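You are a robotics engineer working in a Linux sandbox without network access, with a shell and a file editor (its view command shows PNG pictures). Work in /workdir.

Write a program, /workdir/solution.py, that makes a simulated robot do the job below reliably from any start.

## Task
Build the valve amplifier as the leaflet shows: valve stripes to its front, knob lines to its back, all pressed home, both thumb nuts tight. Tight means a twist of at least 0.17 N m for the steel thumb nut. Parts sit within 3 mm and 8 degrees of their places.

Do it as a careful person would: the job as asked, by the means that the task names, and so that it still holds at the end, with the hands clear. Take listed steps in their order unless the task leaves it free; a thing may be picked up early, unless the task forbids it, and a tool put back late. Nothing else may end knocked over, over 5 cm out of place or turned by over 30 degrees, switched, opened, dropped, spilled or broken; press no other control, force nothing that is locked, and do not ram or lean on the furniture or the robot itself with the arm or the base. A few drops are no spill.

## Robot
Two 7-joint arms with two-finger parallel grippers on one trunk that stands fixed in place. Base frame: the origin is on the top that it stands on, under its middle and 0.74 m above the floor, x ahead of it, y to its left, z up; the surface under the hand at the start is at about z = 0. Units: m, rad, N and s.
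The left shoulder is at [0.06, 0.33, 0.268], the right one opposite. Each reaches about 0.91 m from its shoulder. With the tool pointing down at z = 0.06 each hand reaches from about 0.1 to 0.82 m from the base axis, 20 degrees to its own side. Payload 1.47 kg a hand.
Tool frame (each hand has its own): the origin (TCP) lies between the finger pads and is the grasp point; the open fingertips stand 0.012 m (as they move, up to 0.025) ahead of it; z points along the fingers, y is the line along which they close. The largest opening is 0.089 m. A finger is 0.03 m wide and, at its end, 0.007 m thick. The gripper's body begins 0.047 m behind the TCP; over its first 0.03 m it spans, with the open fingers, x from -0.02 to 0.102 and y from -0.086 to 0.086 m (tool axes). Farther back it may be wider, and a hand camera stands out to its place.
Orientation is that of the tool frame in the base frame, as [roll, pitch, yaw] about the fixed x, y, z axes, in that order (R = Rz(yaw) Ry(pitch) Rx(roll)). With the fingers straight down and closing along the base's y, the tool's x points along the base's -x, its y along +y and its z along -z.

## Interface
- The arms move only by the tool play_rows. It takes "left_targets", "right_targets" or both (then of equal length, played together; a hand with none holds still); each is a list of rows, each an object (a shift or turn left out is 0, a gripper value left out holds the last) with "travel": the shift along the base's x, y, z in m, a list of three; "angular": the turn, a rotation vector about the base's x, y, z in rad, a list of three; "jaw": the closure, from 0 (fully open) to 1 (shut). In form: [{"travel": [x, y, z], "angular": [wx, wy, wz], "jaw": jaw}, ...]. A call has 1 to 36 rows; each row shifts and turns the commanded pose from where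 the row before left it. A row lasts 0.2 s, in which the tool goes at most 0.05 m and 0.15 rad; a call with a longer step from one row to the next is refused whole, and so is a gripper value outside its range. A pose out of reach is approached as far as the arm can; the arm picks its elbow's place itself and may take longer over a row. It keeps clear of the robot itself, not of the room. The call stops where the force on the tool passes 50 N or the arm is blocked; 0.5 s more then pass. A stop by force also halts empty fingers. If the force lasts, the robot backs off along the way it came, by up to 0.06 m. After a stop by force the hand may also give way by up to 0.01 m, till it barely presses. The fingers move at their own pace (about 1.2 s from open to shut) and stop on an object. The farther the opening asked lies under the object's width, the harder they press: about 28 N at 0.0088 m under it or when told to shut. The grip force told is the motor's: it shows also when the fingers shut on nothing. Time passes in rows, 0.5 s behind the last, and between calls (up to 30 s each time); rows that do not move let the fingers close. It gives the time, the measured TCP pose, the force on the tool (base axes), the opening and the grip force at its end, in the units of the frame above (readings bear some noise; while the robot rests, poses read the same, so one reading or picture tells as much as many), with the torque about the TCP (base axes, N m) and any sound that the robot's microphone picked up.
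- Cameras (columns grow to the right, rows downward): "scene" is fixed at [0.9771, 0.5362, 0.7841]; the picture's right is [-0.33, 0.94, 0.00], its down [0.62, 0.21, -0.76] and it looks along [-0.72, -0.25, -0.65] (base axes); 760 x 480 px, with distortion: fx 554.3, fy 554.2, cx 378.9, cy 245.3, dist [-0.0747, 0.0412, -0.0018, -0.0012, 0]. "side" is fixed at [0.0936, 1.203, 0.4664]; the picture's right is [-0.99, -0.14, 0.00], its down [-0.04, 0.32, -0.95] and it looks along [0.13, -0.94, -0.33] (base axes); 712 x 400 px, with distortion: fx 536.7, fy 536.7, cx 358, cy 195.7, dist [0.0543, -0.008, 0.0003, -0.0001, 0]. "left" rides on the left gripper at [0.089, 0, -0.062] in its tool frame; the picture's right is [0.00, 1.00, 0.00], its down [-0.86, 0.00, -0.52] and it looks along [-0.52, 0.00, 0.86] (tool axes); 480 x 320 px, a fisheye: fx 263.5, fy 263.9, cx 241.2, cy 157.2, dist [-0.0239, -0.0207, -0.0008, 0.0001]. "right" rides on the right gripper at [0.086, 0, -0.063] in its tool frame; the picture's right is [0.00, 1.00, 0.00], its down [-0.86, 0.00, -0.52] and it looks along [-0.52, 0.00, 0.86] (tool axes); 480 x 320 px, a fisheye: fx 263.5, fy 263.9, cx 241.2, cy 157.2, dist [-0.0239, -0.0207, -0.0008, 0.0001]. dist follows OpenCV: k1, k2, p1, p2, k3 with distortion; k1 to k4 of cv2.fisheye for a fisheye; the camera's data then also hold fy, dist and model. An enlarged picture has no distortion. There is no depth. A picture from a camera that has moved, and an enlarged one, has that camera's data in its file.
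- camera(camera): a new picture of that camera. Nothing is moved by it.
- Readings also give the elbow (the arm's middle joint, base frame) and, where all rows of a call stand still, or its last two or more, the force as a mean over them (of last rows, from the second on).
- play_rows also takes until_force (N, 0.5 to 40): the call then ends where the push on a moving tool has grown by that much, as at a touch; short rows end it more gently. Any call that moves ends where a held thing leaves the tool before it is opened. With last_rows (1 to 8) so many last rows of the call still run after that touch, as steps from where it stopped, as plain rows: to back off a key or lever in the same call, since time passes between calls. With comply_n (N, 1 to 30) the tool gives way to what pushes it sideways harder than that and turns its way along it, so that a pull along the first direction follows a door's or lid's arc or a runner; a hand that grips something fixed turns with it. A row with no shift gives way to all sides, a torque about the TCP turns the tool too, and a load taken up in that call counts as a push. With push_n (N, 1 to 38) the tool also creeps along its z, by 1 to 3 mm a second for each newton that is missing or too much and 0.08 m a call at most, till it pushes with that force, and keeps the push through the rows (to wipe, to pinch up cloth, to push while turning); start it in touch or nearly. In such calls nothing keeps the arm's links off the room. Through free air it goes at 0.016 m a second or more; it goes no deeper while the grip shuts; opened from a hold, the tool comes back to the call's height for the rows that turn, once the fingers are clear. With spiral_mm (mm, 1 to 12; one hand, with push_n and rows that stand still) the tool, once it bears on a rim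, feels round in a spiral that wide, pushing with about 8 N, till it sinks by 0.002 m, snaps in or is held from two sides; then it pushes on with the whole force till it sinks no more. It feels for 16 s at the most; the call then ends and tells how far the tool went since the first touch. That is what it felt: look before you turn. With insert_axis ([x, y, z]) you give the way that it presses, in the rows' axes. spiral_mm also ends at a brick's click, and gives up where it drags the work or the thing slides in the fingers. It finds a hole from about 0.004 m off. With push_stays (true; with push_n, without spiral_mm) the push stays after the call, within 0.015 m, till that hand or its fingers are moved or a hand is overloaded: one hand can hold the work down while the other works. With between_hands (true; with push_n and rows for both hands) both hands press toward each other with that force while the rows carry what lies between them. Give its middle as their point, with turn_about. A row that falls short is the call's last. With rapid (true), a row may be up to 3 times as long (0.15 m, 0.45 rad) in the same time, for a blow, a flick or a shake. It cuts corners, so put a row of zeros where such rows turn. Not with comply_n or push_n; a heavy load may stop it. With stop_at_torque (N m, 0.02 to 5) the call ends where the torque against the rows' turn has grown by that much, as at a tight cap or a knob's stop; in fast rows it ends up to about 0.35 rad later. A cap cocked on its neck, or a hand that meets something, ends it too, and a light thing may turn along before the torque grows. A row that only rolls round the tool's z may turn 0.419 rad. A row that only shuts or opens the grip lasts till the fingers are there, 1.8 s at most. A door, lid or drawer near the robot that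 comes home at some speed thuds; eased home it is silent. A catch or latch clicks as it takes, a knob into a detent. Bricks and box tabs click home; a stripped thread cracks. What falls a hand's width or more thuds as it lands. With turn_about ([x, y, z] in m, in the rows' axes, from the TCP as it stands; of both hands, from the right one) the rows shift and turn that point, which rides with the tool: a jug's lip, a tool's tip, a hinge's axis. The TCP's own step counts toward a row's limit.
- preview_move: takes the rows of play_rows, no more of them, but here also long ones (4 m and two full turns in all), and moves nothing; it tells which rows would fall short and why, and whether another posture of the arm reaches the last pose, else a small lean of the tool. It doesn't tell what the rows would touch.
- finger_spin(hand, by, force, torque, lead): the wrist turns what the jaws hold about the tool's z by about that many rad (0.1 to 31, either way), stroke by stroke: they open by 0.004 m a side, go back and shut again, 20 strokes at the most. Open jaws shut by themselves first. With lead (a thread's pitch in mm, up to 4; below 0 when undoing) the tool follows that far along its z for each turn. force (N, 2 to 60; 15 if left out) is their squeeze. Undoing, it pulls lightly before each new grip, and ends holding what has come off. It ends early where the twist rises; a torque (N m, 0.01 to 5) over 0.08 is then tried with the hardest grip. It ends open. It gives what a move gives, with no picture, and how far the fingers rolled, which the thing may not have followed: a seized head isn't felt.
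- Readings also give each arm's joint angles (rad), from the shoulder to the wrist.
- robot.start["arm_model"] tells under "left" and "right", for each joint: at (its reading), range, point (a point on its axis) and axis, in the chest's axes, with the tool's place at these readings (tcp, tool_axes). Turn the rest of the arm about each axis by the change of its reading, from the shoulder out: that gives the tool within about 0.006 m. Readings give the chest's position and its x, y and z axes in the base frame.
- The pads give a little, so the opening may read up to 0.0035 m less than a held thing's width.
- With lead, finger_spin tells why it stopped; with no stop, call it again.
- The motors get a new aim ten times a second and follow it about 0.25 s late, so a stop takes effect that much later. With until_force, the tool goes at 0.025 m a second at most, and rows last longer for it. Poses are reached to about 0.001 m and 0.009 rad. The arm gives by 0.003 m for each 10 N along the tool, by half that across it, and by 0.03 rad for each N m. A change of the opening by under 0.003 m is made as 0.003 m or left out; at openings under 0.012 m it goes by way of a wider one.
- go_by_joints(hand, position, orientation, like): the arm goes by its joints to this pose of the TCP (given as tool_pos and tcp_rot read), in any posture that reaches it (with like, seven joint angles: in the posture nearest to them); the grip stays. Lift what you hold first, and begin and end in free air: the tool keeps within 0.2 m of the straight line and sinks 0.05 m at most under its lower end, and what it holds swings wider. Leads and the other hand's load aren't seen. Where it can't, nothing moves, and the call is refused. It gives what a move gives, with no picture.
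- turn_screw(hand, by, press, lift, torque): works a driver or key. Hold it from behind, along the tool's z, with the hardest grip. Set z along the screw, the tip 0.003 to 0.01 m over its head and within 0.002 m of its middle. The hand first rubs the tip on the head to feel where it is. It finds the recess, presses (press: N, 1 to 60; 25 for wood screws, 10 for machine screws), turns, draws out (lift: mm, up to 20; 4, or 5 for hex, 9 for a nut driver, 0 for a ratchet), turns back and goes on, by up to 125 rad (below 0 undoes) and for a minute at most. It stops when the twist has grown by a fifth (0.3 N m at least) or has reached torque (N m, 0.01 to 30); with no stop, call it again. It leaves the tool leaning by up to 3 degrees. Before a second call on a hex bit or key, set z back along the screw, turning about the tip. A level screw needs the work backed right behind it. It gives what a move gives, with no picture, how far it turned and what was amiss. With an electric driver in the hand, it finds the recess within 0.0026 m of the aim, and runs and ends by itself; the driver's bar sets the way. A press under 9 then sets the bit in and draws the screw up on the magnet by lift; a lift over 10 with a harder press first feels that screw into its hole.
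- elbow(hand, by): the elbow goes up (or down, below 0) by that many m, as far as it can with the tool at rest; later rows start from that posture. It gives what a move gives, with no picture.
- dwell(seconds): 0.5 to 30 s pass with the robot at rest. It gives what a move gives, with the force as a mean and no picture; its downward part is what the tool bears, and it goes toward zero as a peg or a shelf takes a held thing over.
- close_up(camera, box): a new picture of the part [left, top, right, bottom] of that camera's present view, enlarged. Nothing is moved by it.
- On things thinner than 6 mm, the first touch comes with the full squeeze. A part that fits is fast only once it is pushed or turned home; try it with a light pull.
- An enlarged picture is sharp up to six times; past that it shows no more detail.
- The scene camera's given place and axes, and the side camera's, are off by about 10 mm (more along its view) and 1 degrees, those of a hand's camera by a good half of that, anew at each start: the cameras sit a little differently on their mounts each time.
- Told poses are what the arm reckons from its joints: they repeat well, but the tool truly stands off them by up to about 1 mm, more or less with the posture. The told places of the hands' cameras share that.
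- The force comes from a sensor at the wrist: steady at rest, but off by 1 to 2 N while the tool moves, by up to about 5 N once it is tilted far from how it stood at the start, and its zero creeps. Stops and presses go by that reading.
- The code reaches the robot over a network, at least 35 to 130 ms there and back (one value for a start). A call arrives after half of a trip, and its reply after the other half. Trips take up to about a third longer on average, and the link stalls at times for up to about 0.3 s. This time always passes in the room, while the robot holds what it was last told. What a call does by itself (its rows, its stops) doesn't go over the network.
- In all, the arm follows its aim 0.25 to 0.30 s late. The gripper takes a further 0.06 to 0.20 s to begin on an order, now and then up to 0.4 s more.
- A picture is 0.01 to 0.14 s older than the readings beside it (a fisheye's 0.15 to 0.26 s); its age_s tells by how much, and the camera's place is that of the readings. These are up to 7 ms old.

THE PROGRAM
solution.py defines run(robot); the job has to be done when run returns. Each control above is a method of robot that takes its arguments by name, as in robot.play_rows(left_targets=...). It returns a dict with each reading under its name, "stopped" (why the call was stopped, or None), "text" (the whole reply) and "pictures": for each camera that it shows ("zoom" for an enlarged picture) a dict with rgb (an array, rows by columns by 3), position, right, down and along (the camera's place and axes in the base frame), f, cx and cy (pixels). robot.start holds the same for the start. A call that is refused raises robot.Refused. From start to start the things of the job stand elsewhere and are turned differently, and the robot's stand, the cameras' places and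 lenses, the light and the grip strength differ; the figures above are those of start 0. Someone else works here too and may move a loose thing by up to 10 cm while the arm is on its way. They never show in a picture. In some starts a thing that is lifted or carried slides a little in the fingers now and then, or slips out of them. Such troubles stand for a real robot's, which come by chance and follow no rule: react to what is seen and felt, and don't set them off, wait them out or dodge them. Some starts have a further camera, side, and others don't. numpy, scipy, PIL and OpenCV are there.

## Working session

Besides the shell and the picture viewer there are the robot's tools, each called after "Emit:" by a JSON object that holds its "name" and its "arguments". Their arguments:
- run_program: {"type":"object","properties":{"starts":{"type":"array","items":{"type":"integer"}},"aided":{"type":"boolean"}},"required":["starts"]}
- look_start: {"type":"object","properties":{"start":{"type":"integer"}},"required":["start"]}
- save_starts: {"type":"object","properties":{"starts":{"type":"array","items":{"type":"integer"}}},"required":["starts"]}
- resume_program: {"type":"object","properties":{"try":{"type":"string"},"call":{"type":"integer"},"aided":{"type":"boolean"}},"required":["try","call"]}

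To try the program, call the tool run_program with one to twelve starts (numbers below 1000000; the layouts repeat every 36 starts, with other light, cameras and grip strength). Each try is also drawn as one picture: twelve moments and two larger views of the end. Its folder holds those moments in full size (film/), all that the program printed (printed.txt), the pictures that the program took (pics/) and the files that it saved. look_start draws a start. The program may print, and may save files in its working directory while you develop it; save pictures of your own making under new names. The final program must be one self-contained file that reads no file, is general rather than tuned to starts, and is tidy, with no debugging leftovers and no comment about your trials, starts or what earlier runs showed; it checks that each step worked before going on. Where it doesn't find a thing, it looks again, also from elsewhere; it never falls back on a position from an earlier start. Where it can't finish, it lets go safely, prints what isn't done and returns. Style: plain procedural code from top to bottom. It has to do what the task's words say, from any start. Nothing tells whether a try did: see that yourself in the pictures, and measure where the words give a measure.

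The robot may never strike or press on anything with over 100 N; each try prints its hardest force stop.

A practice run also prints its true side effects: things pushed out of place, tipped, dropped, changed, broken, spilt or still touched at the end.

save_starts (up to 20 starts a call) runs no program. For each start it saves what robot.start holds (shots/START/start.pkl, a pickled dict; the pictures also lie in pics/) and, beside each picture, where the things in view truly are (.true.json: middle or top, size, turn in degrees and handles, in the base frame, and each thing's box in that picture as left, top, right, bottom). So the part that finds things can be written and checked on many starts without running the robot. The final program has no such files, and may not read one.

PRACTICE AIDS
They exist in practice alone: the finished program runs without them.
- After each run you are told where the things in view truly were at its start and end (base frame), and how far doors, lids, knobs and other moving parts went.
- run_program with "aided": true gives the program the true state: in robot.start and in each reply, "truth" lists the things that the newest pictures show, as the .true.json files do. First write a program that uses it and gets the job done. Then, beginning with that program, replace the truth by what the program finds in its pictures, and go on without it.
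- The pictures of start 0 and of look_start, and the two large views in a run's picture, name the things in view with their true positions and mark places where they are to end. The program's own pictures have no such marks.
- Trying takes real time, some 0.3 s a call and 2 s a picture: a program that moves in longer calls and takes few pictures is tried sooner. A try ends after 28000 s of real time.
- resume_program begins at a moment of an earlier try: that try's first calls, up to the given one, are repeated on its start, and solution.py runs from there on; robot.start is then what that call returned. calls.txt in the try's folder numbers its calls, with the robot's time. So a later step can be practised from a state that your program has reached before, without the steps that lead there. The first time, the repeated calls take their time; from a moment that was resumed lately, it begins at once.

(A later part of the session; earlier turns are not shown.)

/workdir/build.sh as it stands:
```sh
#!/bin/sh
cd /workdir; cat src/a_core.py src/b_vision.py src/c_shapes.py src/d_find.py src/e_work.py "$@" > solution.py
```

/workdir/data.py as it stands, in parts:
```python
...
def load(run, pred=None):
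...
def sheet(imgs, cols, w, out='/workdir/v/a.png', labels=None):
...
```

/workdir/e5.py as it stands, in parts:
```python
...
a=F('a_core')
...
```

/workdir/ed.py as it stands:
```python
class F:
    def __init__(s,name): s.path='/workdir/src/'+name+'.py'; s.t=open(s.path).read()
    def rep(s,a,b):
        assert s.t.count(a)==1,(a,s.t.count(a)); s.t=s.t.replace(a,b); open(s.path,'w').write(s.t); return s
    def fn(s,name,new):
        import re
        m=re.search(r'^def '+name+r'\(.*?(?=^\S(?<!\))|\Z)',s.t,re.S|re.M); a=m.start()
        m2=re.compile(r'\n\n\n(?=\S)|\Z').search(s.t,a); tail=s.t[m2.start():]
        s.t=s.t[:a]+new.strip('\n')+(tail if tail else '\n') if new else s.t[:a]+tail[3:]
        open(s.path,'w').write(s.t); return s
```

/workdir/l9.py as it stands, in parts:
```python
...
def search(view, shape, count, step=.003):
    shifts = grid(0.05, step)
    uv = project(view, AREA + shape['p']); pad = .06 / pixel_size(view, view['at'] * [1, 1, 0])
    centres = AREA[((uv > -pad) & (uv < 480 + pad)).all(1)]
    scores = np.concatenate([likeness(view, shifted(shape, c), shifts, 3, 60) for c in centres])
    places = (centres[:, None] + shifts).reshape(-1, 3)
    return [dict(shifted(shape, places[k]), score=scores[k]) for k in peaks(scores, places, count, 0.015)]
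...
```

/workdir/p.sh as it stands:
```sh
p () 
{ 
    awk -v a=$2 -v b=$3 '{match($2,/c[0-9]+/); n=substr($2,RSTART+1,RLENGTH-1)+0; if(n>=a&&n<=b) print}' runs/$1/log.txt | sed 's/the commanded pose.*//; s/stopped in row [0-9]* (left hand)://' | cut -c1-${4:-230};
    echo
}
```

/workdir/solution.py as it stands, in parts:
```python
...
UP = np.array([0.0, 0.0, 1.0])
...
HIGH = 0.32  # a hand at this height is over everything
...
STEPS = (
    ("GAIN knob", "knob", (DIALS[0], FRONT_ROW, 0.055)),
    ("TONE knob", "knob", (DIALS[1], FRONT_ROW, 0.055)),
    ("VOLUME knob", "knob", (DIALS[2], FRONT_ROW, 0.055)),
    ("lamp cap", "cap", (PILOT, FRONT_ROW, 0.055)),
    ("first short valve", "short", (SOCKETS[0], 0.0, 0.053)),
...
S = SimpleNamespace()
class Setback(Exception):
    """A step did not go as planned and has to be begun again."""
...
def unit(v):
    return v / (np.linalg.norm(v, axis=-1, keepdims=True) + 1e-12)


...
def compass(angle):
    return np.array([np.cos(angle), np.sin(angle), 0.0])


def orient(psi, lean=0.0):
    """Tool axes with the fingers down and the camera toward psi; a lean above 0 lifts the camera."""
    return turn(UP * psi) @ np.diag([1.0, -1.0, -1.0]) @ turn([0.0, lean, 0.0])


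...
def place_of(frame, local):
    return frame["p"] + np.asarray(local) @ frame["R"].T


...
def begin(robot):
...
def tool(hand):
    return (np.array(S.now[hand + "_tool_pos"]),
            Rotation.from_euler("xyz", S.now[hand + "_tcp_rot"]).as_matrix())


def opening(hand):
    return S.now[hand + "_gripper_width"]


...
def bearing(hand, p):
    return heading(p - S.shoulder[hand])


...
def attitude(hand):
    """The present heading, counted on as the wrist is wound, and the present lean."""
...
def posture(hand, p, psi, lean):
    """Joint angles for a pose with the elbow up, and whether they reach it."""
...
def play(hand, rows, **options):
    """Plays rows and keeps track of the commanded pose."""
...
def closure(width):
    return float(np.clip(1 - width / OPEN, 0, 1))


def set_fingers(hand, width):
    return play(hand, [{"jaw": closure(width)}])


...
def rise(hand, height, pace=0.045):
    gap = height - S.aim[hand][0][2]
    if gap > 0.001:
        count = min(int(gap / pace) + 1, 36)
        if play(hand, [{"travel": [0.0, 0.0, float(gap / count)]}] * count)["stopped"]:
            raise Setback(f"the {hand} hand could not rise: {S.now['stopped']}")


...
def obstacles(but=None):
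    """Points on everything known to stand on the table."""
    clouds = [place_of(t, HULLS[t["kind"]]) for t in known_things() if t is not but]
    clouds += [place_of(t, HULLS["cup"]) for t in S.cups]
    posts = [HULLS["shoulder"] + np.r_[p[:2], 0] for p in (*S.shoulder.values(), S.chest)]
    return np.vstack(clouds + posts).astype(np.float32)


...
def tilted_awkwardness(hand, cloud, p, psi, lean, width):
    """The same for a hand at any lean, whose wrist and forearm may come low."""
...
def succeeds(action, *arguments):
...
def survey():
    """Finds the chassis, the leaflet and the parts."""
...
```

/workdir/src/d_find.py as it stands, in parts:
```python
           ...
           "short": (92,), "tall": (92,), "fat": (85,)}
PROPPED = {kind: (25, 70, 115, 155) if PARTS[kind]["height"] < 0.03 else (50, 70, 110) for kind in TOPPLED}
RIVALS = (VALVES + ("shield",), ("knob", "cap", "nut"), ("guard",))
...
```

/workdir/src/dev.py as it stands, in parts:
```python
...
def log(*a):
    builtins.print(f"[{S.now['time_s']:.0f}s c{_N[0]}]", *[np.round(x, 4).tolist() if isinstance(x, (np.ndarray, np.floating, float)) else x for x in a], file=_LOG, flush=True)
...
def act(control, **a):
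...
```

```bash
cd /workdir && cat > tmp_ed.py <<'E'
from ed import F
F('d_find').rep('else (50, 70, 110) for','else (50, 70, 110, 130) for')
F('a_core').fn('swing','''def by_joints(hand, p, psi, lean):
    """Tries to go high above the table by the joints, which also sets the elbow upright."""
    goal = dict(position=[float(v) for v in p], like=posture(hand, p, psi, lean)[0].tolist(),
                orientation=Rotation.from_matrix(orient(psi, lean)).as_euler("xyz").tolist())
    for height in (HIGH - 0.02, HIGH, HIGH + 0.02):
        rise(hand, height)
        try:
            act("go_by_joints", hand=hand, **goal)
        except Setback:
            continue
        S.aim[hand] = tool(hand)
        S.parked.discard(hand)
        return True
    return False


def swing(hand, p, psi, lean=0.0):
    """Goes to a high pose by the joints, with a stop halfway if need be."""
    azimuth = (bearing(hand, S.aim[hand][0]) + bearing(hand, p)) / 2
    halfway = S.shoulder[hand] + 0.4 * compass(azimuth) + 0.08 * UP
    if not by_joints(hand, p, psi, lean):
        if not (by_joints(hand, halfway, azimuth, 0.0) and by_joints(hand, p, psi, lean)):
            raise Setback(f"the {hand} arm finds no way there")
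''')
E
python tmp_ed.py
cat > src/drops.py <<'E'
# development only: lets parts fall on purpose, to practise finding and righting them
tighten = _nospin
_rng = np.random.default_rng(0)
_lower, _dropped = lower_onto, []
def lower_onto(hand, seat):
    if _dropped.count(seat) < DROPS[S.held[hand]['kind']]:
        _dropped.append(seat)
        d = unit((place_of(S.chassis, seat) - S.aim[hand][0]) * [1, 1, 0]) * _rng.uniform(0, 0.005)
        rise(hand, 0.12)
        p, (psi, _), lean = S.aim[hand][0], attitude(hand), _rng.choice([-0.6, 0.8, 1.0, 1.1, 1.2])
        if S.held[hand]['kind'] in ('knob', 'cap', 'nut'): p = np.r_[np.clip(p[0], 0.24, 0.4), np.clip(p[1], -0.09, -0.06) - (0.25 if S.chassis['p'][1] < 0.05 else 0), 0.12]
        for psi in psi + np.r_[0, _rng.permutation(12) * 0.52]:
            q = np.r_[p[:2], _rng.uniform(0.08, 0.14)]
            if tilted_awkwardness(hand, obstacles(), q, psi, lean, 0.05) < 3 and succeeds(travel, hand, q, psi, lean): break
        w = opening(hand)
        play(hand, [{'travel': (d + 0.01 * UP).tolist(), 'jaw': closure(w + 0.012)}] * 3)
        set_fingers(hand, 0.0)
        raise Setback('DROPPED')
    return _lower(hand, seat)
_next = next_part
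def next_part(kind):
    part = _next(kind)
    return [t for t in S.loose if t['kind'] == kind][-1] if _dropped and _dropped[-1] == _seat[0] else part
_seat = [None]
def _run(robot):
    global _rng
    begin(robot); survey()
    _rng = np.random.default_rng(int(S.chassis['p'][0] * 1e7))
    for k in PLAN():
        t0 = S.now['time_s']; _seat[0] = STEPS[k][2]
        try:
            carry_out(*STEPS[k]); S.fitted.append(STEPS[k]); builtins.print('OK', STEPS[k][1], round(S.now['time_s'] - t0))
        except Setback as e:
            builtins.print('FAILED', STEPS[k][1], e); log('FAILED', STEPS[k][1])
            if any(S.held.values()): break
            S.fitted.append(STEPS[k])
def PLAN(): return [0, 3, 12]
DROPS = dict(knob=2, cap=2, nut=3)
_print = print
def print(*a): log('PRINT', *a)
_search, _count = search_for, {}
def search_for(kind):
    n = _count[len(S.fitted)] = _count.get(len(S.fitted), 0) + 1
    if n > 6: raise KeyboardInterrupt
    return _search(kind)
_carry = carry_out
def carry_out(*a):
    for _ in range(2):
        try: return _carry(*a)
        except KeyboardInterrupt: raise Setback('gave up')
        except Setback as e: log('ATTEMPTS USED UP'); err = e
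    raise err
E
./build.sh src/dev.py src/drops.py; python -c "import ast;ast.parse(open('solution.py').read())"
```

```text
(no output)
```

Emit:
{"name": "run_program", "arguments": {"starts": [239,240,241,242,243,246], "aided": true}}

```text
start 239: the program ran to its end; ended at 1158 s after 600 calls; force stops 0; side effects: none; picture: runs/026_start239/film.png
truly, at the start (base frame, m): amplifier chassis middle [0.289, 0.211, 0.085], turned -83.0 degrees; valve shield middle [0.547, 0.56, 0.033], turned -103.0 degrees; valve shield middle [0.566, 0.467, 0.033], turned -67.0 degrees; valve guard middle [0.32, -0.165, 0.031], turned 0.0 degrees; short valve middle [0.215, 0.455, 0.047], turned -65.0 degrees; short valve middle [0.29, 0.545, 0.047], turned -120.0 degrees; tall valve middle [0.215, 0.545, 0.055], turned -80.0 degrees; tall valve middle [0.36, 0.5, 0.055], turned -105.0 degrees; fat valve middle [0.29, 0.455, 0.058], turned -55.0 degrees; cream knob middle [0.22, -0.03, 0.018], turned -60.0 degrees; cream knob middle [0.22, -0.09, 0.018], turned -110.0 degrees; cream knob middle [0.3, -0.03, 0.018], turned -130.0 degrees; red lamp cap middle [0.3, -0.09, 0.018], turned -90.0 degrees; steel thumb nut middle [0.42, -0.03, 0.018], turned -90.0 degrees; steel thumb nut middle [0.404, -0.099, 0.018], turned 140.0 degrees; yellow synth plug middle [0.27, 0.726, 0.007], turned -90.0 degrees
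truly, at the end (base frame, m): amplifier chassis middle [0.289, 0.211, 0.085], turned -83.0 degrees; valve shield middle [0.547, 0.56, 0.033], turned -103.0 degrees; valve shield middle [0.566, 0.467, 0.033], turned -67.0 degrees; valve guard middle [0.32, -0.165, 0.031], turned 0.0 degrees; short valve middle [0.215, 0.455, 0.047], turned -65.0 degrees; short valve middle [0.29, 0.545, 0.047], turned -120.0 degrees; tall valve middle [0.215, 0.545, 0.055], turned -80.0 degrees; tall valve middle [0.36, 0.5, 0.055], turned -105.0 degrees; fat valve middle [0.29, 0.455, 0.058], turned -55.0 degrees; cream knob middle [0.22, -0.03, 0.018], turned -60.0 degrees; cream knob middle [0.22, -0.09, 0.018], turned -110.0 degrees; cream knob middle [0.216, 0.308, 0.064], turned -84.0 degrees; red lamp cap middle [0.286, -0.113, 0.018], turned 43.0 degrees; steel thumb nut middle [0.273, 0.355, 0.172], turned -39.0 degrees; steel thumb nut middle [0.404, -0.099, 0.018], turned 140.0 degrees; valve board middle [0.32, 0.5, 0.011], turned -90.0 degrees
OK knob 110
FAILED cap gave up
OK nut 392

start 240: the program ran to its end; ended at 1594 s after 791 calls; force stops 0; side effects: va nut0 on the floor; picture: runs/026_start240/film.png
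truly, at the start (base frame, m): amplifier chassis middle [0.282, 0.205, 0.085], turned -91.0 degrees; valve shield middle [0.454, 0.519, 0.042], turned -104.0 degrees; valve shield middle [0.56, 0.459, 0.033], turned 164.0 degrees; valve guard middle [0.32, -0.165, 0.031], turned 0.0 degrees; short valve middle [0.215, 0.455, 0.047], turned -65.0 degrees; short valve middle [0.29, 0.545, 0.047], turned -120.0 degrees; tall valve middle [0.215, 0.545, 0.055], turned -80.0 degrees; tall valve middle [0.364, 0.46, 0.025], turned 164.0 degrees; fat valve middle [0.29, 0.455, 0.058], turned -55.0 degrees; cream knob middle [0.22, -0.03, 0.018], turned -60.0 degrees; cream knob middle [0.206, -0.089, 0.018], turned 120.0 degrees; cream knob middle [0.3, -0.03, 0.018], turned -130.0 degrees; red lamp cap middle [0.3, -0.09, 0.018], turned -90.0 degrees; steel thumb nut middle [0.42, -0.03, 0.018], turned -90.0 degrees; steel thumb nut middle [0.425, -0.074, 0.018], turned 24.0 degrees; amplifier leaflet middle [0.605, 0.175, 0.133], turned -87.0 degrees
truly, at the end (base frame, m): amplifier chassis middle [0.282, 0.205, 0.085], turned -91.0 degrees; valve shield middle [0.454, 0.519, 0.042], turned -104.0 degrees; valve shield middle [0.56, 0.459, 0.033], turned 164.0 degrees; valve guard middle [0.32, -0.164, 0.031], turned 1.0 degrees; short valve middle [0.215, 0.455, 0.047], turned -65.0 degrees; short valve middle [0.29, 0.545, 0.047], turned -120.0 degrees; tall valve middle [0.215, 0.545, 0.055], turned -80.0 degrees; tall valve middle [0.364, 0.46, 0.025], turned 164.0 degrees; fat valve middle [0.29, 0.455, 0.058], turned -55.0 degrees; cream knob middle [0.218, -0.03, 0.018], turned -59.0 degrees; cream knob middle [0.205, -0.089, 0.018], turned 121.0 degrees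; cream knob middle [0.222, 0.312, 0.064], turned -90.0 degrees; red lamp cap middle [0.218, 0.129, 0.064], turned -79.0 degrees; steel thumb nut middle [-0.57, -0.084, -0.727], turned -178.0 degrees; steel thumb nut middle [0.409, -0.067, 0.022], turned -45.0 degrees; blue synth lead middle [0.386, -0.268, 0.002]
OK knob 204
OK cap 299
FAILED nut gave up

start 241: the program ran to its end; ended at 792 s after 423 calls; force stops 0; side effects: none; picture: runs/026_start241/film.png
truly, at the start (base frame, m): amplifier chassis middle [0.285, 0.205, 0.085], turned -84.0 degrees; valve shield middle [0.586, 0.507, 0.033], turned 102.0 degrees; valve shield middle [0.465, 0.467, 0.042], turned -178.0 degrees; valve guard middle [0.315, -0.161, 0.031], turned 0.0 degrees; short valve middle [0.213, 0.462, 0.047], turned -64.0 degrees; short valve middle [0.287, 0.553, 0.047], turned -119.0 degrees; tall valve middle [0.212, 0.552, 0.055], turned -79.0 degrees; tall valve middle [0.358, 0.509, 0.055], turned -104.0 degrees; fat valve middle [0.288, 0.463, 0.058], turned -54.0 degrees; cream knob middle [0.2, -0.039, 0.018], turned 18.0 degrees; cream knob middle [0.207, -0.101, 0.018], turned 33.0 degrees; cream knob middle [0.295, -0.026, 0.018], turned -130.0 degrees; red lamp cap middle [0.295, -0.086, 0.018], turned -90.0 degrees; steel thumb nut middle [0.415, -0.025, 0.018], turned -90.0 degrees; steel thumb nut middle [0.415, -0.085, 0.018], turned -90.0 degrees; yellow synth plug middle [0.27, 0.726, 0.007], turned -90.0 degrees
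truly, at the end (base frame, m): amplifier chassis middle [0.285, 0.205, 0.085], turned -84.0 degrees; valve shield middle [0.586, 0.507, 0.033], turned 102.0 degrees; valve shield middle [0.465, 0.467, 0.042], turned -178.0 degrees; valve guard middle [0.315, -0.161, 0.031], turned 0.0 degrees; short valve middle [0.213, 0.462, 0.047], turned -64.0 degrees; short valve middle [0.287, 0.553, 0.047], turned -119.0 degrees; tall valve middle [0.212, 0.552, 0.055], turned -79.0 degrees; tall valve middle [0.358, 0.509, 0.055], turned -104.0 degrees; fat valve middle [0.288, 0.463, 0.058], turned -54.0 degrees; cream knob middle [0.2, -0.039, 0.018], turned 18.0 degrees; cream knob middle [0.207, -0.101, 0.018], turned 33.0 degrees; cream knob middle [0.213, 0.303, 0.064], turned -83.0 degrees; red lamp cap middle [0.232, 0.121, 0.064], turned -68.0 degrees; steel thumb nut middle [0.27, 0.349, 0.172], turned -53.0 degrees; steel thumb nut middle [0.415, -0.085, 0.018], turned -90.0 degrees; valve board middle [0.318, 0.508, 0.011], turned -89.0 degrees
OK knob 230
OK cap 203
OK nut 195

start 242: the program ran to its end; ended at 1351 s after 676 calls; force stops 0; side effects: none; picture: runs/026_start242/film.png
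truly, at the start (base frame, m): amplifier chassis middle [0.261, 0.216, 0.085], turned -90.0 degrees; valve shield middle [0.523, 0.482, 0.033], turned 21.0 degrees; valve shield middle [0.444, 0.263, 0.033], turned -62.0 degrees; valve guard middle [0.307, -0.173, 0.031], turned -3.0 degrees; short valve middle [0.215, 0.455, 0.047], turned -65.0 degrees; short valve middle [0.29, 0.545, 0.047], turned -120.0 degrees; tall valve middle [0.215, 0.545, 0.055], turned -80.0 degrees; tall valve middle [0.36, 0.5, 0.055], turned -105.0 degrees; fat valve middle [0.29, 0.455, 0.058], turned -55.0 degrees; cream knob middle [0.214, -0.033, 0.018], turned -63.0 degrees; cream knob middle [0.211, -0.093, 0.018], turned -113.0 degrees; cream knob middle [0.294, -0.037, 0.018], turned -133.0 degrees; red lamp cap middle [0.291, -0.097, 0.018], turned -93.0 degrees; steel thumb nut middle [0.414, -0.043, 0.018], turned -93.0 degrees; steel thumb nut middle [0.411, -0.103, 0.018], turned -93.0 degrees; knob board middle [0.31, -0.113, 0.013], turned -93.0 degrees
truly, at the end (base frame, m): amplifier chassis middle [0.261, 0.216, 0.085], turned -90.0 degrees; valve shield middle [0.523, 0.482, 0.033], turned 21.0 degrees; valve shield middle [0.444, 0.263, 0.033], turned -62.0 degrees; valve guard middle [0.307, -0.173, 0.031], turned -3.0 degrees; short valve middle [0.215, 0.455, 0.047], turned -65.0 degrees; short valve middle [0.29, 0.545, 0.047], turned -120.0 degrees; tall valve middle [0.215, 0.545, 0.055], turned -80.0 degrees; tall valve middle [0.36, 0.5, 0.055], turned -105.0 degrees; fat valve middle [0.29, 0.455, 0.058], turned -55.0 degrees; cream knob middle [0.199, 0.321, 0.064], turned -90.0 degrees; cream knob middle [0.211, -0.093, 0.018], turned -113.0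 degrees; cream knob middle [0.294, -0.037, 0.018], turned -133.0 degrees; red lamp cap middle [0.267, -0.048, 0.02], turned -90.0 degrees; steel thumb nut middle [0.261, 0.361, 0.172], turned -160.0 degrees; steel thumb nut middle [0.411, -0.103, 0.018], turned -93.0 degrees; valve board middle [0.32, 0.5, 0.011], turned -90.0 degrees
OK knob 231
FAILED cap gave up
OK nut 334

start 243: the program ran to its end; ended at 1022 s after 518 calls; force stops 0; side effects: none; picture: runs/026_start243/film.png
truly, at the start (base frame, m): amplifier chassis middle [0.262, 0.22, 0.085], turned -90.0 degrees; valve shield middle [0.446, 0.32, 0.033], turned 60.0 degrees; valve shield middle [0.57, 0.481, 0.033], turned -174.0 degrees; valve guard middle [0.32, -0.165, 0.031], turned 0.0 degrees; short valve middle [0.211, 0.469, 0.047], turned -66.0 degrees; short valve middle [0.287, 0.558, 0.047], turned -121.0 degrees; tall valve middle [0.212, 0.559, 0.055], turned -81.0 degrees; tall valve middle [0.357, 0.512, 0.055], turned -106.0 degrees; fat valve middle [0.286, 0.468, 0.058], turned -56.0 degrees; cream knob middle [0.22, -0.03, 0.018], turned -60.0 degrees; cream knob middle [0.22, -0.09, 0.018], turned -110.0 degrees; cream knob middle [0.3, -0.03, 0.018], turned -130.0 degrees; red lamp cap middle [0.3, -0.09, 0.018], turned -90.0 degrees; steel thumb nut middle [0.406, -0.015, 0.018], turned -55.0 degrees; steel thumb nut middle [0.42, -0.09, 0.018], turned -90.0 degrees; amplifier leaflet middle [0.596, 0.18, 0.133], turned -92.0 degrees
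truly, at the end (base frame, m): amplifier chassis middle [0.262, 0.22, 0.085], turned -90.0 degrees; valve shield middle [0.446, 0.32, 0.033], turned 60.0 degrees; valve shield middle [0.57, 0.481, 0.033], turned -174.0 degrees; valve guard middle [0.318, -0.165, 0.031], turned 0.0 degrees; short valve middle [0.211, 0.469, 0.047], turned -66.0 degrees; short valve middle [0.287, 0.558, 0.047], turned -121.0 degrees; tall valve middle [0.212, 0.559, 0.055], turned -81.0 degrees; tall valve middle [0.357, 0.512, 0.055], turned -106.0 degrees; fat valve middle [0.286, 0.468, 0.058], turned -56.0 degrees; cream knob middle [0.217, -0.031, 0.018], turned -60.0 degrees; cream knob middle [0.218, -0.091, 0.018], turned -109.0 degrees; cream knob middle [0.2, 0.325, 0.064], turned -89.0 degrees; red lamp cap middle [0.2, 0.142, 0.064], turned 77.0 degrees; steel thumb nut middle [0.262, 0.365, 0.172], turned -134.0 degrees; steel thumb nut middle [0.418, -0.09, 0.018], turned -90.0 degrees; valve board middle [0.317, 0.513, 0.011], turned -91.0 degrees
OK knob 263
OK cap 334
OK nut 250

start 246: the program ran to its end; ended at 1691 s after 889 calls; force stops 0; side effects: none; picture: runs/026_start246/film.png
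truly, at the start (base frame, m): amplifier chassis middle [0.278, 0.191, 0.085], turned -90.0 degrees; valve shield middle [0.399, 0.431, 0.042], turned -172.0 degrees; valve shield middle [0.338, 0.605, 0.042], turned 93.0 degrees; valve guard middle [0.317, -0.151, 0.031], turned -1.0 degrees; short valve middle [0.21, 0.473, 0.047], turned -63.0 degrees; short valve middle [0.281, 0.565, 0.047], turned -118.0 degrees; tall valve middle [0.206, 0.563, 0.055], turned -78.0 degrees; tall valve middle [0.353, 0.523, 0.055], turned -103.0 degrees; fat valve middle [0.284, 0.475, 0.058], turned -53.0 degrees; cream knob middle [0.219, -0.015, 0.018], turned -61.0 degrees; cream knob middle [0.209, -0.092, 0.018], turned 143.0 degrees; cream knob middle [0.299, -0.016, 0.018], turned -131.0 degrees; red lamp cap middle [0.298, -0.076, 0.018], turned -91.0 degrees; steel thumb nut middle [0.437, -0.022, 0.018], turned -159.0 degrees; steel thumb nut middle [0.418, -0.078, 0.018], turned -91.0 degrees; amplifier leaflet middle [0.608, 0.222, 0.133], turned -89.0 degrees
truly, at the end (base frame, m): amplifier chassis middle [0.278, 0.191, 0.085], turned -90.0 degrees; valve shield middle [0.399, 0.431, 0.042], turned -172.0 degrees; valve shield middle [0.338, 0.605, 0.042], turned 93.0 degrees; valve guard middle [0.317, -0.153, 0.031], turned -1.0 degrees; short valve middle [0.21, 0.473, 0.047], turned -63.0 degrees; short valve middle [0.281, 0.565, 0.047], turned -118.0 degrees; tall valve middle [0.206, 0.563, 0.055], turned -78.0 degrees; tall valve middle [0.353, 0.523, 0.055], turned -103.0 degrees; fat valve middle [0.284, 0.475, 0.058], turned -53.0 degrees; cream knob middle [0.211, -0.014, 0.018], turned -54.0 degrees; cream knob middle [0.21, -0.092, 0.018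], turned 142.0 degrees; cream knob middle [0.224, 0.019, 0.014], turned 169.0 degrees; red lamp cap middle [0.216, 0.113, 0.064], turned 157.0 degrees; steel thumb nut middle [0.231, -0.005, 0.022], turned 137.0 degrees; steel thumb nut middle [0.384, -0.1, 0.022], turned -178.0 degrees; knob board middle [0.319, -0.093, 0.013], turned -91.0 degrees
FAILED knob gave up
OK cap 390
FAILED nut gave up
```

```bash
cd /workdir; cat > g.sh <<'E'
# f RUN FROM TO : condensed log, only sightings near the truth
f(){ grep -v '^\[[0-9]*s c[0-9]*\]  \.' runs/$1/log.txt | grep -v 'CHASSIS\|  mark\|  grasp\|cup sc' | sed 's/ yaw [-0-9.]* truetilt/ tt/' | awk "/$2/{f=1} f{print} /$3/{if(f)exit}" | python -c "
import sys,re
for l in sys.stdin:
    m=re.search(r'ERR \[(.*?)\]',l)
    if m and 'RECOG' in l and max(abs(float(x)) for x in m.group(1).split(','))>25: continue
    l=re.sub(r'(RECOGNISE.*?) \[.*?\] ->',r'\1 ->',l); l=re.sub(r'(0\.\d{3})\d',r'\1',l)
    print(l.rstrip()[:${4:-150}])"; }
E
. ./g.sh; f 026_start239 'cap: DROPPED' 'FAILED cap'; echo; f 026_start242 'cap: DROPPED' 'FAILED cap'
```

```text
[292s c160] PRINT lamp cap: DROPPED
[305s c171] RECOGNISE cap  1.91 -> cap sc 0.52/0.47 at [0.319, -0.081, 0.012] yaw -83 tilt 0 ERR [0.3, 2.0, -5.4] tt 0
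[311s c173] RECOGNISE cap  0.52 -> cap sc 0.66/0.58 at [0.319, -0.082, 0.017] yaw -83 tilt 0 ERR [0.7, 0.3, -0.4] tt 0
[311s c173] EXAMINE cap sc 0.67/0.59 at [0.319, -0.082, 0.018] yaw -83 tilt 0 ERR [0.4, 0.2, -0.0] tt 0
[328s c189] PRINT Setback: the left arm finds no way there
[337s c193] PRINT lamp cap: DROPPED
[351s c204] RECOGNISE cap T 1.17 -> cap sc 0.50/0.43 at [0.321, -0.073, 0.019] yaw 59 tilt 130 ERR [0.2, -0.3, -0.0] tt 129
[351s c204]   HOLD left [0.317, -0.082, 0.035] psi -113 lean -0.34 w 0.021 mid [-0.004, -0.0, 0.019] stand 3.7
[358s c206] RECOGNISE cap T 0.50 -> cap sc 0.57/0.49 at [0.319, -0.076, 0.021] yaw 70 tilt 133 ERR [-1.1, -3.6, 2.0] tt 129
[358s c206] EXAMINE cap sc 0.54/0.50 at [0.32, -0.076, 0.020] yaw 52 tilt 133 ERR [-1.0, -3.3, 1.8] tt 129
[365s c210]   HOLD left [0.318, -0.080, 0.035] psi 67 lean 0.80 w 0.021 mid [-0.007, -0.0, 0.017] stand 5.0
[376s c214] EXAMINE cap sc 0.58/0.44 at [0.321, -0.073, 0.016] yaw 53 tilt 129 ERR [0.8, -0.8, -2.4] tt 129
[382s c218]   HOLD left [0.318, -0.080, 0.034] psi 67 lean 0.80 w 0.021 mid [-0.007, -0.0, 0.017] stand 4.9
[408s c229] LOAD cap sc 0.00/0.00 at [0.321, -0.073, 0.063] yaw 6 tilt 48 ERR [0.6, -0.0, -0.4] tt 46 in tool [0.696, -0.159, 20.237]
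[418s c235] RECOGNISE cap  0.00 -> cap sc 0.00/0.00 at [0.328, -0.067, 0.014] yaw -83 tilt 0 ERR [-16.9, 10.8, -3.5] tt 180
[418s c235] PRINT lamp cap: the cap is not where it was
[433s c245] RECOGNISE cap T 2.03 -> cap sc 0.62/0.49 at [0.345, -0.076, 0.013] yaw -180 tilt 180 ERR [0.3, 1.1, -4.8] tt 180
[433s c245]   HOLD left [0.351, -0.072, 0.030] psi 395 lean 0.00 w 0.021 mid [-0.007, -0.0, 0.018] stand 8.2
[442s c247] RECOGNISE cap T 0.62 -> cap sc 0.65/0.55 at [0.345, -0.078, 0.016] yaw -179 tilt 180 ERR [0.1, -0.7, -1.4] tt 180
[442s c247] EXAMINE cap sc 0.65/0.55 at [0.345, -0.078, 0.016] yaw -179 tilt 180 ERR [0.3, -0.6, -1.2] tt 180
[446s c249]   HOLD left [0.352, -0.077, 0.034] psi 366 lean 0.00 w 0.021 mid [-0.007, -0.0, 0.018] stand 8.1
[453s c251] EXAMINE cap sc 0.66/0.53 at [0.345, -0.078, 0.016] yaw -180 tilt 180 ERR [0.2, -0.5, -1.6] tt 180
[456s c253]   HOLD left [0.352, -0.079, 0.034] psi 348 lean 0.00 w 0.021 mid [-0.007, -0.0, 0.018] stand 8.1
[463s c255] EXAMINE cap sc 0.63/0.54 at [0.345, -0.078, 0.016] yaw -172 tilt 180 ERR [0.2, -0.5, -1.3] tt 180
[466s c257]   HOLD left [0.352, -0.078, 0.034] psi -2 lean 0.00 w 0.021 mid [-0.007, -0.0, 0.018] stand 8.1
[488s c266] LOAD cap sc 0.00/0.00 at [0.319, -0.082, 0.061] yaw 20 tilt 117 ERR [-0.1, 0.1, -1.3] tt 117 in tool [-8.4133, -0.201, 8.1343]
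[504s c274] RECOGNISE cap  0.00 -> cap sc 0.49/0.31 at [0.317, -0.083, 0.022] yaw -6 tilt 120 ERR [-2.4, -0.2, 3.6] tt 113
[504s c274] PRINT lamp cap: the cap is not where it was
[524s c288] RECOGNISE cap T 0.61 -> cap sc 0.49/0.43 at [0.319, -0.083, 0.018] yaw 1 tilt 114 ERR [-0.1, -0.1, -0.9] tt 113
[524s c288]   HOLD left [0.31, -0.082, 0.035] psi 174 lean -0.34 w 0.021 mid [-0.004, -0.0, 0.02] stand 2.6
[534s c291] RECOGNISE cap T 0.49 -> cap sc 0.60/0.51 at [0.320, -0.083, 0.017] yaw -11 tilt 114 ERR [0.8, -0.5, -1.5] tt 113
[534s c291] EXAMINE cap sc 0.60/0.52 at [0.320, -0.083, 0.017] yaw -13 tilt 115 ERR [0.7, -0.5, -1.4] tt 113
[541s c295]   HOLD left [0.311, -0.082, 0.033] psi 176 lean -0.15 w 0.021 mid [-0.006, -0.0, 0.017] stand 3.2
[563s c306] LOAD cap sc 0.00/0.00 at [0.319, -0.083, 0.065] yaw 175 tilt 60 ERR [0.2, -0.0, 0.4] tt 56 in tool [-10.045, -0.197, 13.0658]
[578s c314] RECOGNISE cap  0.00 -> cap sc 0.53/0.48 at [0.303, -0.081, 0.020] yaw -166 tilt 127 ERR [6.5, -0.5, 2.3] tt 180
[578s c314] PRINT lamp cap: the cap is not what it seemed from afar
[582s c316]   HOLD right [0.313, -0.082, 0.037] psi -7 lean -0.34 w 0.021 mid [-0.004, 0.0, 0.019] stand 3.5
[596s c321] PRINT lamp cap: the cap is not where it was
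[662s c368] PRINT lamp cap: no cap is to be found
[697s c377] RECOGNISE cap T 1.76 -> cap sc 0.63/0.54 at [0.296, -0.079, 0.013] yaw -180 tilt 179 ERR [-0.2, 1.7, -4.4] tt 180
[697s c377]   HOLD left [0.302, -0.075, 0.031] psi 30 lean 0.00 w 0.021 mid [-0.007, 0.0, 0.018] stand 8.1
[706s c379] RECOGNISE cap T 0.63 -> cap sc 0.67/0.58 at [0.296, -0.081, 0.016] yaw 180 tilt 180 ERR [-0.2, -0.2, -1.8] tt 180
[706s c379] EXAMINE cap sc 0.68/0.59 at [0.296, -0.081, 0.016] yaw 180 tilt 180 ERR [-0.1, -0.1, -1.5] tt 180
[711s c381]   HOLD left [0.301, -0.075, 0.034] psi 50 lean 0.00 w 0.021 mid [-0.007, -0.0, 0.018] stand 8.2
[717s c383] EXAMINE cap sc 0.66/0.51 at [0.297, -0.080, 0.017] yaw -175 tilt 176 ERR [0.2, 0.5, -0.9] tt 180
[720s c385]   HOLD left [0.300, -0.074, 0.035] psi 61 lean 0.00 w 0.021 mid [-0.007, 0.0, 0.017] stand 8.1
[733s c390] ATTEMPTS USED UP
[746s c394] LOAD cap sc 0.00/0.00 at [0.320, -0.083, 0.063] yaw -77 tilt 115 ERR [0.3, -0.1, -0.5] tt 117 in tool [-7.555, -0.156, 7.6976]
[761s c402] RECOGNISE cap  0.00 -> cap sc 0.51/0.30 at [0.317, -0.083, 0.022] yaw -8 tilt 125 ERR [-2.4, -0.3, 3.8] tt 116
[761s c402] PRINT lamp cap: the cap is not where it was
[765s c404] FAILED cap

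[420s c208] PRINT lamp cap: DROPPED
[512s c255] RECOGNISE cap T 1.05 -> cap sc 0.55/0.50 at [0.316, -0.088, 0.016] yaw -7 tilt 93 ERR [-0.5, -2.8, -3.9] tt 90
[512s c255]   HOLD left [0.308, -0.089, 0.033] psi -175 lean -0.15 w 0.021 mid [-0.006, -0.0, 0.019] stand 1.8
[525s c259] RECOGNISE cap T 0.55 -> cap sc 0.56/0.48 at [0.318, -0.086, 0.018] yaw 44 tilt 91 ERR [1.4, -0.3, -1.3] tt 90
[525s c259] EXAMINE cap sc 0.55/0.48 at [0.317, -0.086, 0.019] yaw 65 tilt 91 ERR [0.6, -0.4, -0.6] tt 90
[530s c261]   HOLD left [0.308, -0.086, 0.038] psi -177 lean -0.15 w 0.021 mid [-0.006, -0.0, 0.019] stand 1.7
[549s c270] LOAD cap sc 0.00/0.00 at [0.215, -0.033, 0.062] yaw 176 tilt 18 ERR [0.2, 0.1, 0.1] tt 18 in tool [-15.2285, -0.234, 20.556]
[564s c278] RECOGNISE cap  0.00 -> cap sc 0.59/0.51 at [0.22, -0.034, 0.017] yaw -90 tilt 0 ERR [1.0, -0.2, -0.7] tt 0
[564s c278] EXAMINE cap sc 0.60/0.54 at [0.219, -0.034, 0.018] yaw -90 tilt 0 ERR [0.5, -0.2, -0.0] tt 0
[585s c289] PRINT lamp cap: DROPPED
[658s c337] PRINT lamp cap: no cap is to be found
[745s c382] PRINT lamp cap: no cap is to be found
[826s c426] PRINT lamp cap: no cap is to be found
[927s c470] PRINT lamp cap: no cap is to be found
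[997s c515] PRINT lamp cap: no cap is to be found
[1018s c516] FAILED cap
```

```bash
cd /workdir && . ./g.sh; f 026_start246 'nut: DROPPED' 'FAILED nut' | head -70; echo; f 026_start240 'nut: DROPPED' 'FAILED nut' | head -40
```

```text
[977s c521] PRINT left thumb nut: DROPPED
[986s c531] RECOGNISE nut T 1.03 -> nut sc 0.35/0.19 at [0.226, 0.016, 0.02] yaw -179 tilt 44 ERR [-4.5, 21.3, -2.0] tt 90
[995s c533] RECOGNISE nut T 0.35 -> nut sc 0.53/0.50 at [0.220, 0.019, 0.023] yaw -176 tilt 45 ERR [-10.8, 24.6, 1.4] tt 90
[995s c533] PRINT left thumb nut: the hand cannot get round the nut as it lies
[1010s c544] RECOGNISE nut  0.80 -> nut sc 0.48/0.26 at [0.230, -0.002, 0.016] yaw 68 tilt 89 ERR [-0.2, 2.1, -5.5] tt 90
[1018s c546] RECOGNISE nut T 0.48 -> nut sc 0.47/0.20 at [0.229, -0.004, 0.017] yaw 106 tilt 88 ERR [-1.6, 0.2, -4.4] tt 90
[1046s c561] RECOGNISE nut T 1.18 -> nut sc 0.37/0.26 at [0.211, 0.019, 0.017] yaw 179 tilt 87 ERR [-19.6, 24.9, -4.4] tt 90
[1055s c563] RECOGNISE nut T 0.37 -> nut sc 0.65/0.56 at [0.219, 0.019, 0.022] yaw -165 tilt 45 ERR [-11.2, 24.9, 0.7] tt 90
[1055s c563] PRINT left thumb nut: the hand cannot get round the nut as it lies
[1070s c573] RECOGNISE nut T 1.22 -> knob sc 0.65/0.56 at [0.210, -0.013, 0.015] yaw -90 tilt 0 ERR [-0.5, 0.8, -2.2] tt 0
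[1106s c593] RECOGNISE nut T 1.33 -> knob sc 0.54/0.31 at [0.225, 0.017, 0.019] yaw -171 tilt 125 ERR [1.9, -1.7, 5.9] tt 127
[1116s c595] RECOGNISE knob T 0.54 -> knob sc 0.43/0.36 at [0.230, 0.019, 0.022] yaw -151 tilt 116 ERR [6.4, 0.7, 8.9] tt 127
[1133s c601] RECOGNISE nut T 0.95 -> nut sc 0.62/0.01 at [0.228, 0.018, 0.020] yaw -165 tilt 51 ERR [-2.5, 23.6, -1.8] tt 90
[1182s c629]   HOLD right [0.285, -0.374, 0.038] psi -93 lean -0.60 w 0.025 mid [0.006, -0.0, 0.019] stand 2.9
[1194s c633] PRINT left thumb nut: the nut is not where it was
[1253s c669]   HOLD left [0.196, 0.021, 0.079] psi -150 lean -0.15 w 0.025 mid [-0.006, -0.0, 0.015] stand 1.4
[1263s c671] PRINT left thumb nut: the nut is not where it was
[1290s c685] RECOGNISE nut  0.57 -> nut sc 0.46/0.38 at [0.230, -0.005, 0.016] yaw 59 tilt 87 ERR [-0.8, -0.4, -5.2] tt 90
[1448s c771] RECOGNISE nut  1.27 -> knob sc 0.67/0.63 at [0.209, -0.093, 0.013] yaw -90 tilt 0 ERR [-0.2, -1.7, -4.1] tt 0
[1609s c841] RECOGNISE nut  0.68 -> nut sc 0.56/0.41 at [0.420, -0.080, 0.017] yaw -90 tilt 0 ERR [0.3, -0.2, -0.2] tt 0
[1609s c841] EXAMINE nut sc 0.59/0.40 at [0.420, -0.080, 0.017] yaw -90 tilt 2 ERR [0.4, -0.2, -0.5] tt 0
[1630s c852] PRINT left thumb nut: DROPPED
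[1644s c863] RECOGNISE nut  1.84 -> nut sc 0.50/0.42 at [0.402, -0.104, 0.014] yaw -90 tilt 0 ERR [0.7, 1.1, -3.2] tt 0
[1647s c865] RECOGNISE nut T 1.23 -> knob sc 0.69/0.59 at [0.210, -0.013, 0.015] yaw -90 tilt 0 ERR [-0.3, 0.8, -2.8] tt 0
[1647s c866] RECOGNISE nut T 1.22 -> knob sc 0.59/0.41 at [0.224, 0.018, 0.018] yaw -163 tilt 125 ERR [0.5, -0.8, 4.1] tt 127
[1657s c871] RECOGNISE nut  0.83 -> nut sc 0.44/0.37 at [0.229, -0.002, 0.017] yaw 59 tilt 89 ERR [-1.8, 2.8, -5.0] tt 90
[1666s c875] RECOGNISE nut  0.50 -> nut sc 0.54/0.35 at [0.402, -0.106, 0.018] yaw -90 tilt 0 ERR [0.9, -0.8, 0.4] tt 0
[1666s c875] EXAMINE nut sc 0.55/0.38 at [0.403, -0.106, 0.017] yaw -90 tilt 2 ERR [1.0, -0.2, -0.5] tt 0
[1687s c886] PRINT left thumb nut: DROPPED
[1691s c889] FAILED nut

[788s c375] PRINT left thumb nut: DROPPED
[803s c386] RECOGNISE nut  1.44 -> nut sc 0.39/0.31 at [0.423, -0.043, 0.014] yaw -91 tilt 0 ERR [-0.9, 1.0, -3.3] tt 0
[809s c388] RECOGNISE nut  0.39 -> nut sc 0.55/0.43 at [0.423, -0.044, 0.016] yaw -91 tilt 0 ERR [-0.2, -0.9, -1.1] tt 0
[816s c390] RECOGNISE nut  0.55 -> nut sc 0.47/0.38 at [0.423, -0.045, 0.019] yaw -135 tilt 3 ERR [-0.1, -1.5, 1.8] tt 0
[816s c390] EXAMINE nut sc 0.47/0.38 at [0.423, -0.043, 0.017] yaw -135 tilt 3 ERR [-0.1, 0.1, -0.5] tt 0
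[837s c401] PRINT left thumb nut: DROPPED
[858s c415]   HOLD left [0.193, 0.060, 0.079] psi 179 lean 0.00 w 0.025 mid [-0.007, 0.0, 0.012] stand 8.3
[870s c417] PRINT left thumb nut: the nut is not where it was
[1194s c579] RECOGNISE nut  0.51 -> nut sc 0.61/0.51 at [0.425, -0.073, 0.017] yaw -91 tilt 0 ERR [0.6, 0.1, -0.5] tt 0
[1194s c579] EXAMINE nut sc 0.62/0.49 at [0.425, -0.073, 0.017] yaw -91 tilt 1 ERR [0.8, 0.2, -0.5] tt 0
[1214s c590] PRINT left thumb nut: DROPPED
[1230s c601] RECOGNISE nut  1.07 -> nut sc 0.35/0.27 at [0.407, -0.063, 0.017] yaw 135 tilt 90 ERR [-1.2, 3.3, -4.9] tt 90
[1236s c603] RECOGNISE nut T 0.35 -> nut sc 0.47/0.32 at [0.408, -0.066, 0.019] yaw -98 tilt 89 ERR [-1.0, 0.1, -3.0] tt 90
[1246s c610]   HOLD left [0.402, -0.072, 0.036] psi 45 lean 0.80 w 0.025 mid [-0.008, 0.0, 0.018] stand 2.8
[1265s c614] RECOGNISE nut T 0.47 -> nut sc 0.46/0.39 at [0.408, -0.067, 0.017] yaw -130 tilt 86 ERR [-0.5, -0.2, -4.5] tt 90
[1265s c614] EXAMINE nut sc 0.45/0.37 at [0.408, -0.067, 0.016] yaw -129 tilt 87 ERR [-0.4, -0.2, -5.1] tt 90
[1272s c618]   HOLD left [0.402, -0.075, 0.032] psi -134 lean -0.34 w 0.025 mid [-0.004, 0.0, 0.02] stand 1.5
[1286s c622] PRINT left thumb nut: the nut is not where it was
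[1328s c649] RECOGNISE nut T 0.40 -> cap sc 0.65/0.33 at [0.218, 0.125, 0.060] yaw -180 tilt 172 ERR [0.6, -3.3, -3.6] tt 0
[1438s c710] PRINT left thumb nut: the hand cannot get round the nut as it lies
[1547s c775]   HOLD right [0.434, -0.287, 0.035] psi 39 lean 0.80 w 0.025 mid [-0.003, 0.0, 0.02] stand 0.0
[1566s c779] EXAMINE nut sc 0.29/0.24 at [0.445, -0.266, 0.026] yaw -148 tilt 28 ERR [36.0, -199.1, 4.1] tt 90
[1572s c783]   HOLD right [0.442, -0.269, 0.042] psi 56 lean 0.45 w 0.025 mid [-0.004, 0.0, 0.019] stand 0.1
[1591s c789] PRINT left thumb nut: the fingers missed the nut
[1594s c791] FAILED nut
```

```bash
cd /workdir && . ./p.sh; p 026_start240 610 624 170; cat > k8.py <<'E'
from data import *
A=load('026_start240',lambda d:d['call'] in (601,603,614,618,622,779,417))+load('026_start246',lambda d:d['call'] in (531,533,544,546,685))
sheet([a['rgb'] for a in A],4,380,labels=[a['run'][-3:]+' %d'%a['call'] for a in A])
E
python k8.py
```

```text
[1246s c610] RECOGNISE nut  0.46 [0.253, 0.006, 0.013] -> knob sc 0.34/0.04 at [0.2678, 0.0023, 0.0201] yaw 90 tilt 106 ERR [49.8, 32.3, 2.1] yaw 149.2 truetilt 0
[1246s c610]   HOLD left [0.4029, -0.072, 0.0369] psi 45 lean 0.80 w 0.025 mid [-0.008, 0.0, 0.018] stand 2.8
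[1259s c611]  . by_joints/rise l [0.2076, -0.0072, 0.2993] F [-0.8, 0.2, -0.2] w 0.0 q3,7 -0.072 -0.396 
[1262s c612]  . swing/by_joints l [0.4026, -0.0724, 0.3202] F [-0.8, 3.6, -0.1] w 0.0 q3,7 -0.01 2.026 
[1265s c613]  . size_up/travel l [0.4033, -0.0717, 0.0813] F [-0.4, 3.5, -0.2] w 0.0444 q3,7 -0.014 2.365 
[1265s c614] RECOGNISE nut T 0.47 [0.408, -0.067, 0.019] -> nut sc 0.46/0.39 at [0.4085, -0.0672, 0.0175] yaw -130 tilt 86 ERR [-0.5, -0.2, -4.5] yaw -85.4 truetilt 90
[1265s c614] EXAMINE nut sc 0.45/0.37 at [0.4086, -0.0672, 0.0169] yaw -129 tilt 87 ERR [-0.4, -0.2, -5.1] yaw -84.1 truetilt 90
[1269s c615]  . by_joints/rise l [0.403, -0.0716, 0.2997] F [-0.7, 3.7, -0.8] w 0.0444 q3,7 0.002 2.058 
[1270s c616]  . swing/by_joints l [0.3637, -0.0323, 0.3203] F [-0.7, 3.5, -0.3] w 0.0444 q3,7 0.026 2.096 
[1272s c617]  . size_up/travel l [0.3649, -0.033, 0.0813] F [-0.5, 3.5, -0.6] w 0.0 q3,7 0.021 2.454 
[1272s c618]   HOLD left [0.4029, -0.0757, 0.0322] psi -134 lean -0.34 w 0.025 mid [-0.004, 0.0, 0.02] stand 1.5
[1279s c619]  . by_joints/rise l [0.3647, -0.0337, 0.2998] F [-0.6, 3.5, -0.3] w 0.0 q3,7 0.059 2.128 
[1284s c620]  . swing/by_joints l [0.4026, -0.0757, 0.3201] F [-0.8, 1.5, -0.2] w 0.0 q3,7 0.072 -1.267 
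[1286s c621]  . size_up/travel l [0.4037, -0.0758, 0.0772] F [-0.7, 1.7, -0.1] w 0.044 q3,7 0.019 -1.072 
[1286s c622] PRINT left thumb nut: the nut is not where it was
[1288s c623]  . recover/rise l [0.4032, -0.0758, 0.0976] F [-0.5, 1.5, -0.3] w 0.044 q3,7 0.028 -1.089 
[1290s c624]  . recover/rise l [0.4029, -0.0755, 0.2494] F [-0.4, 1.7, -0.5] w 0.044 q3,7 0.07 -1.218 
```

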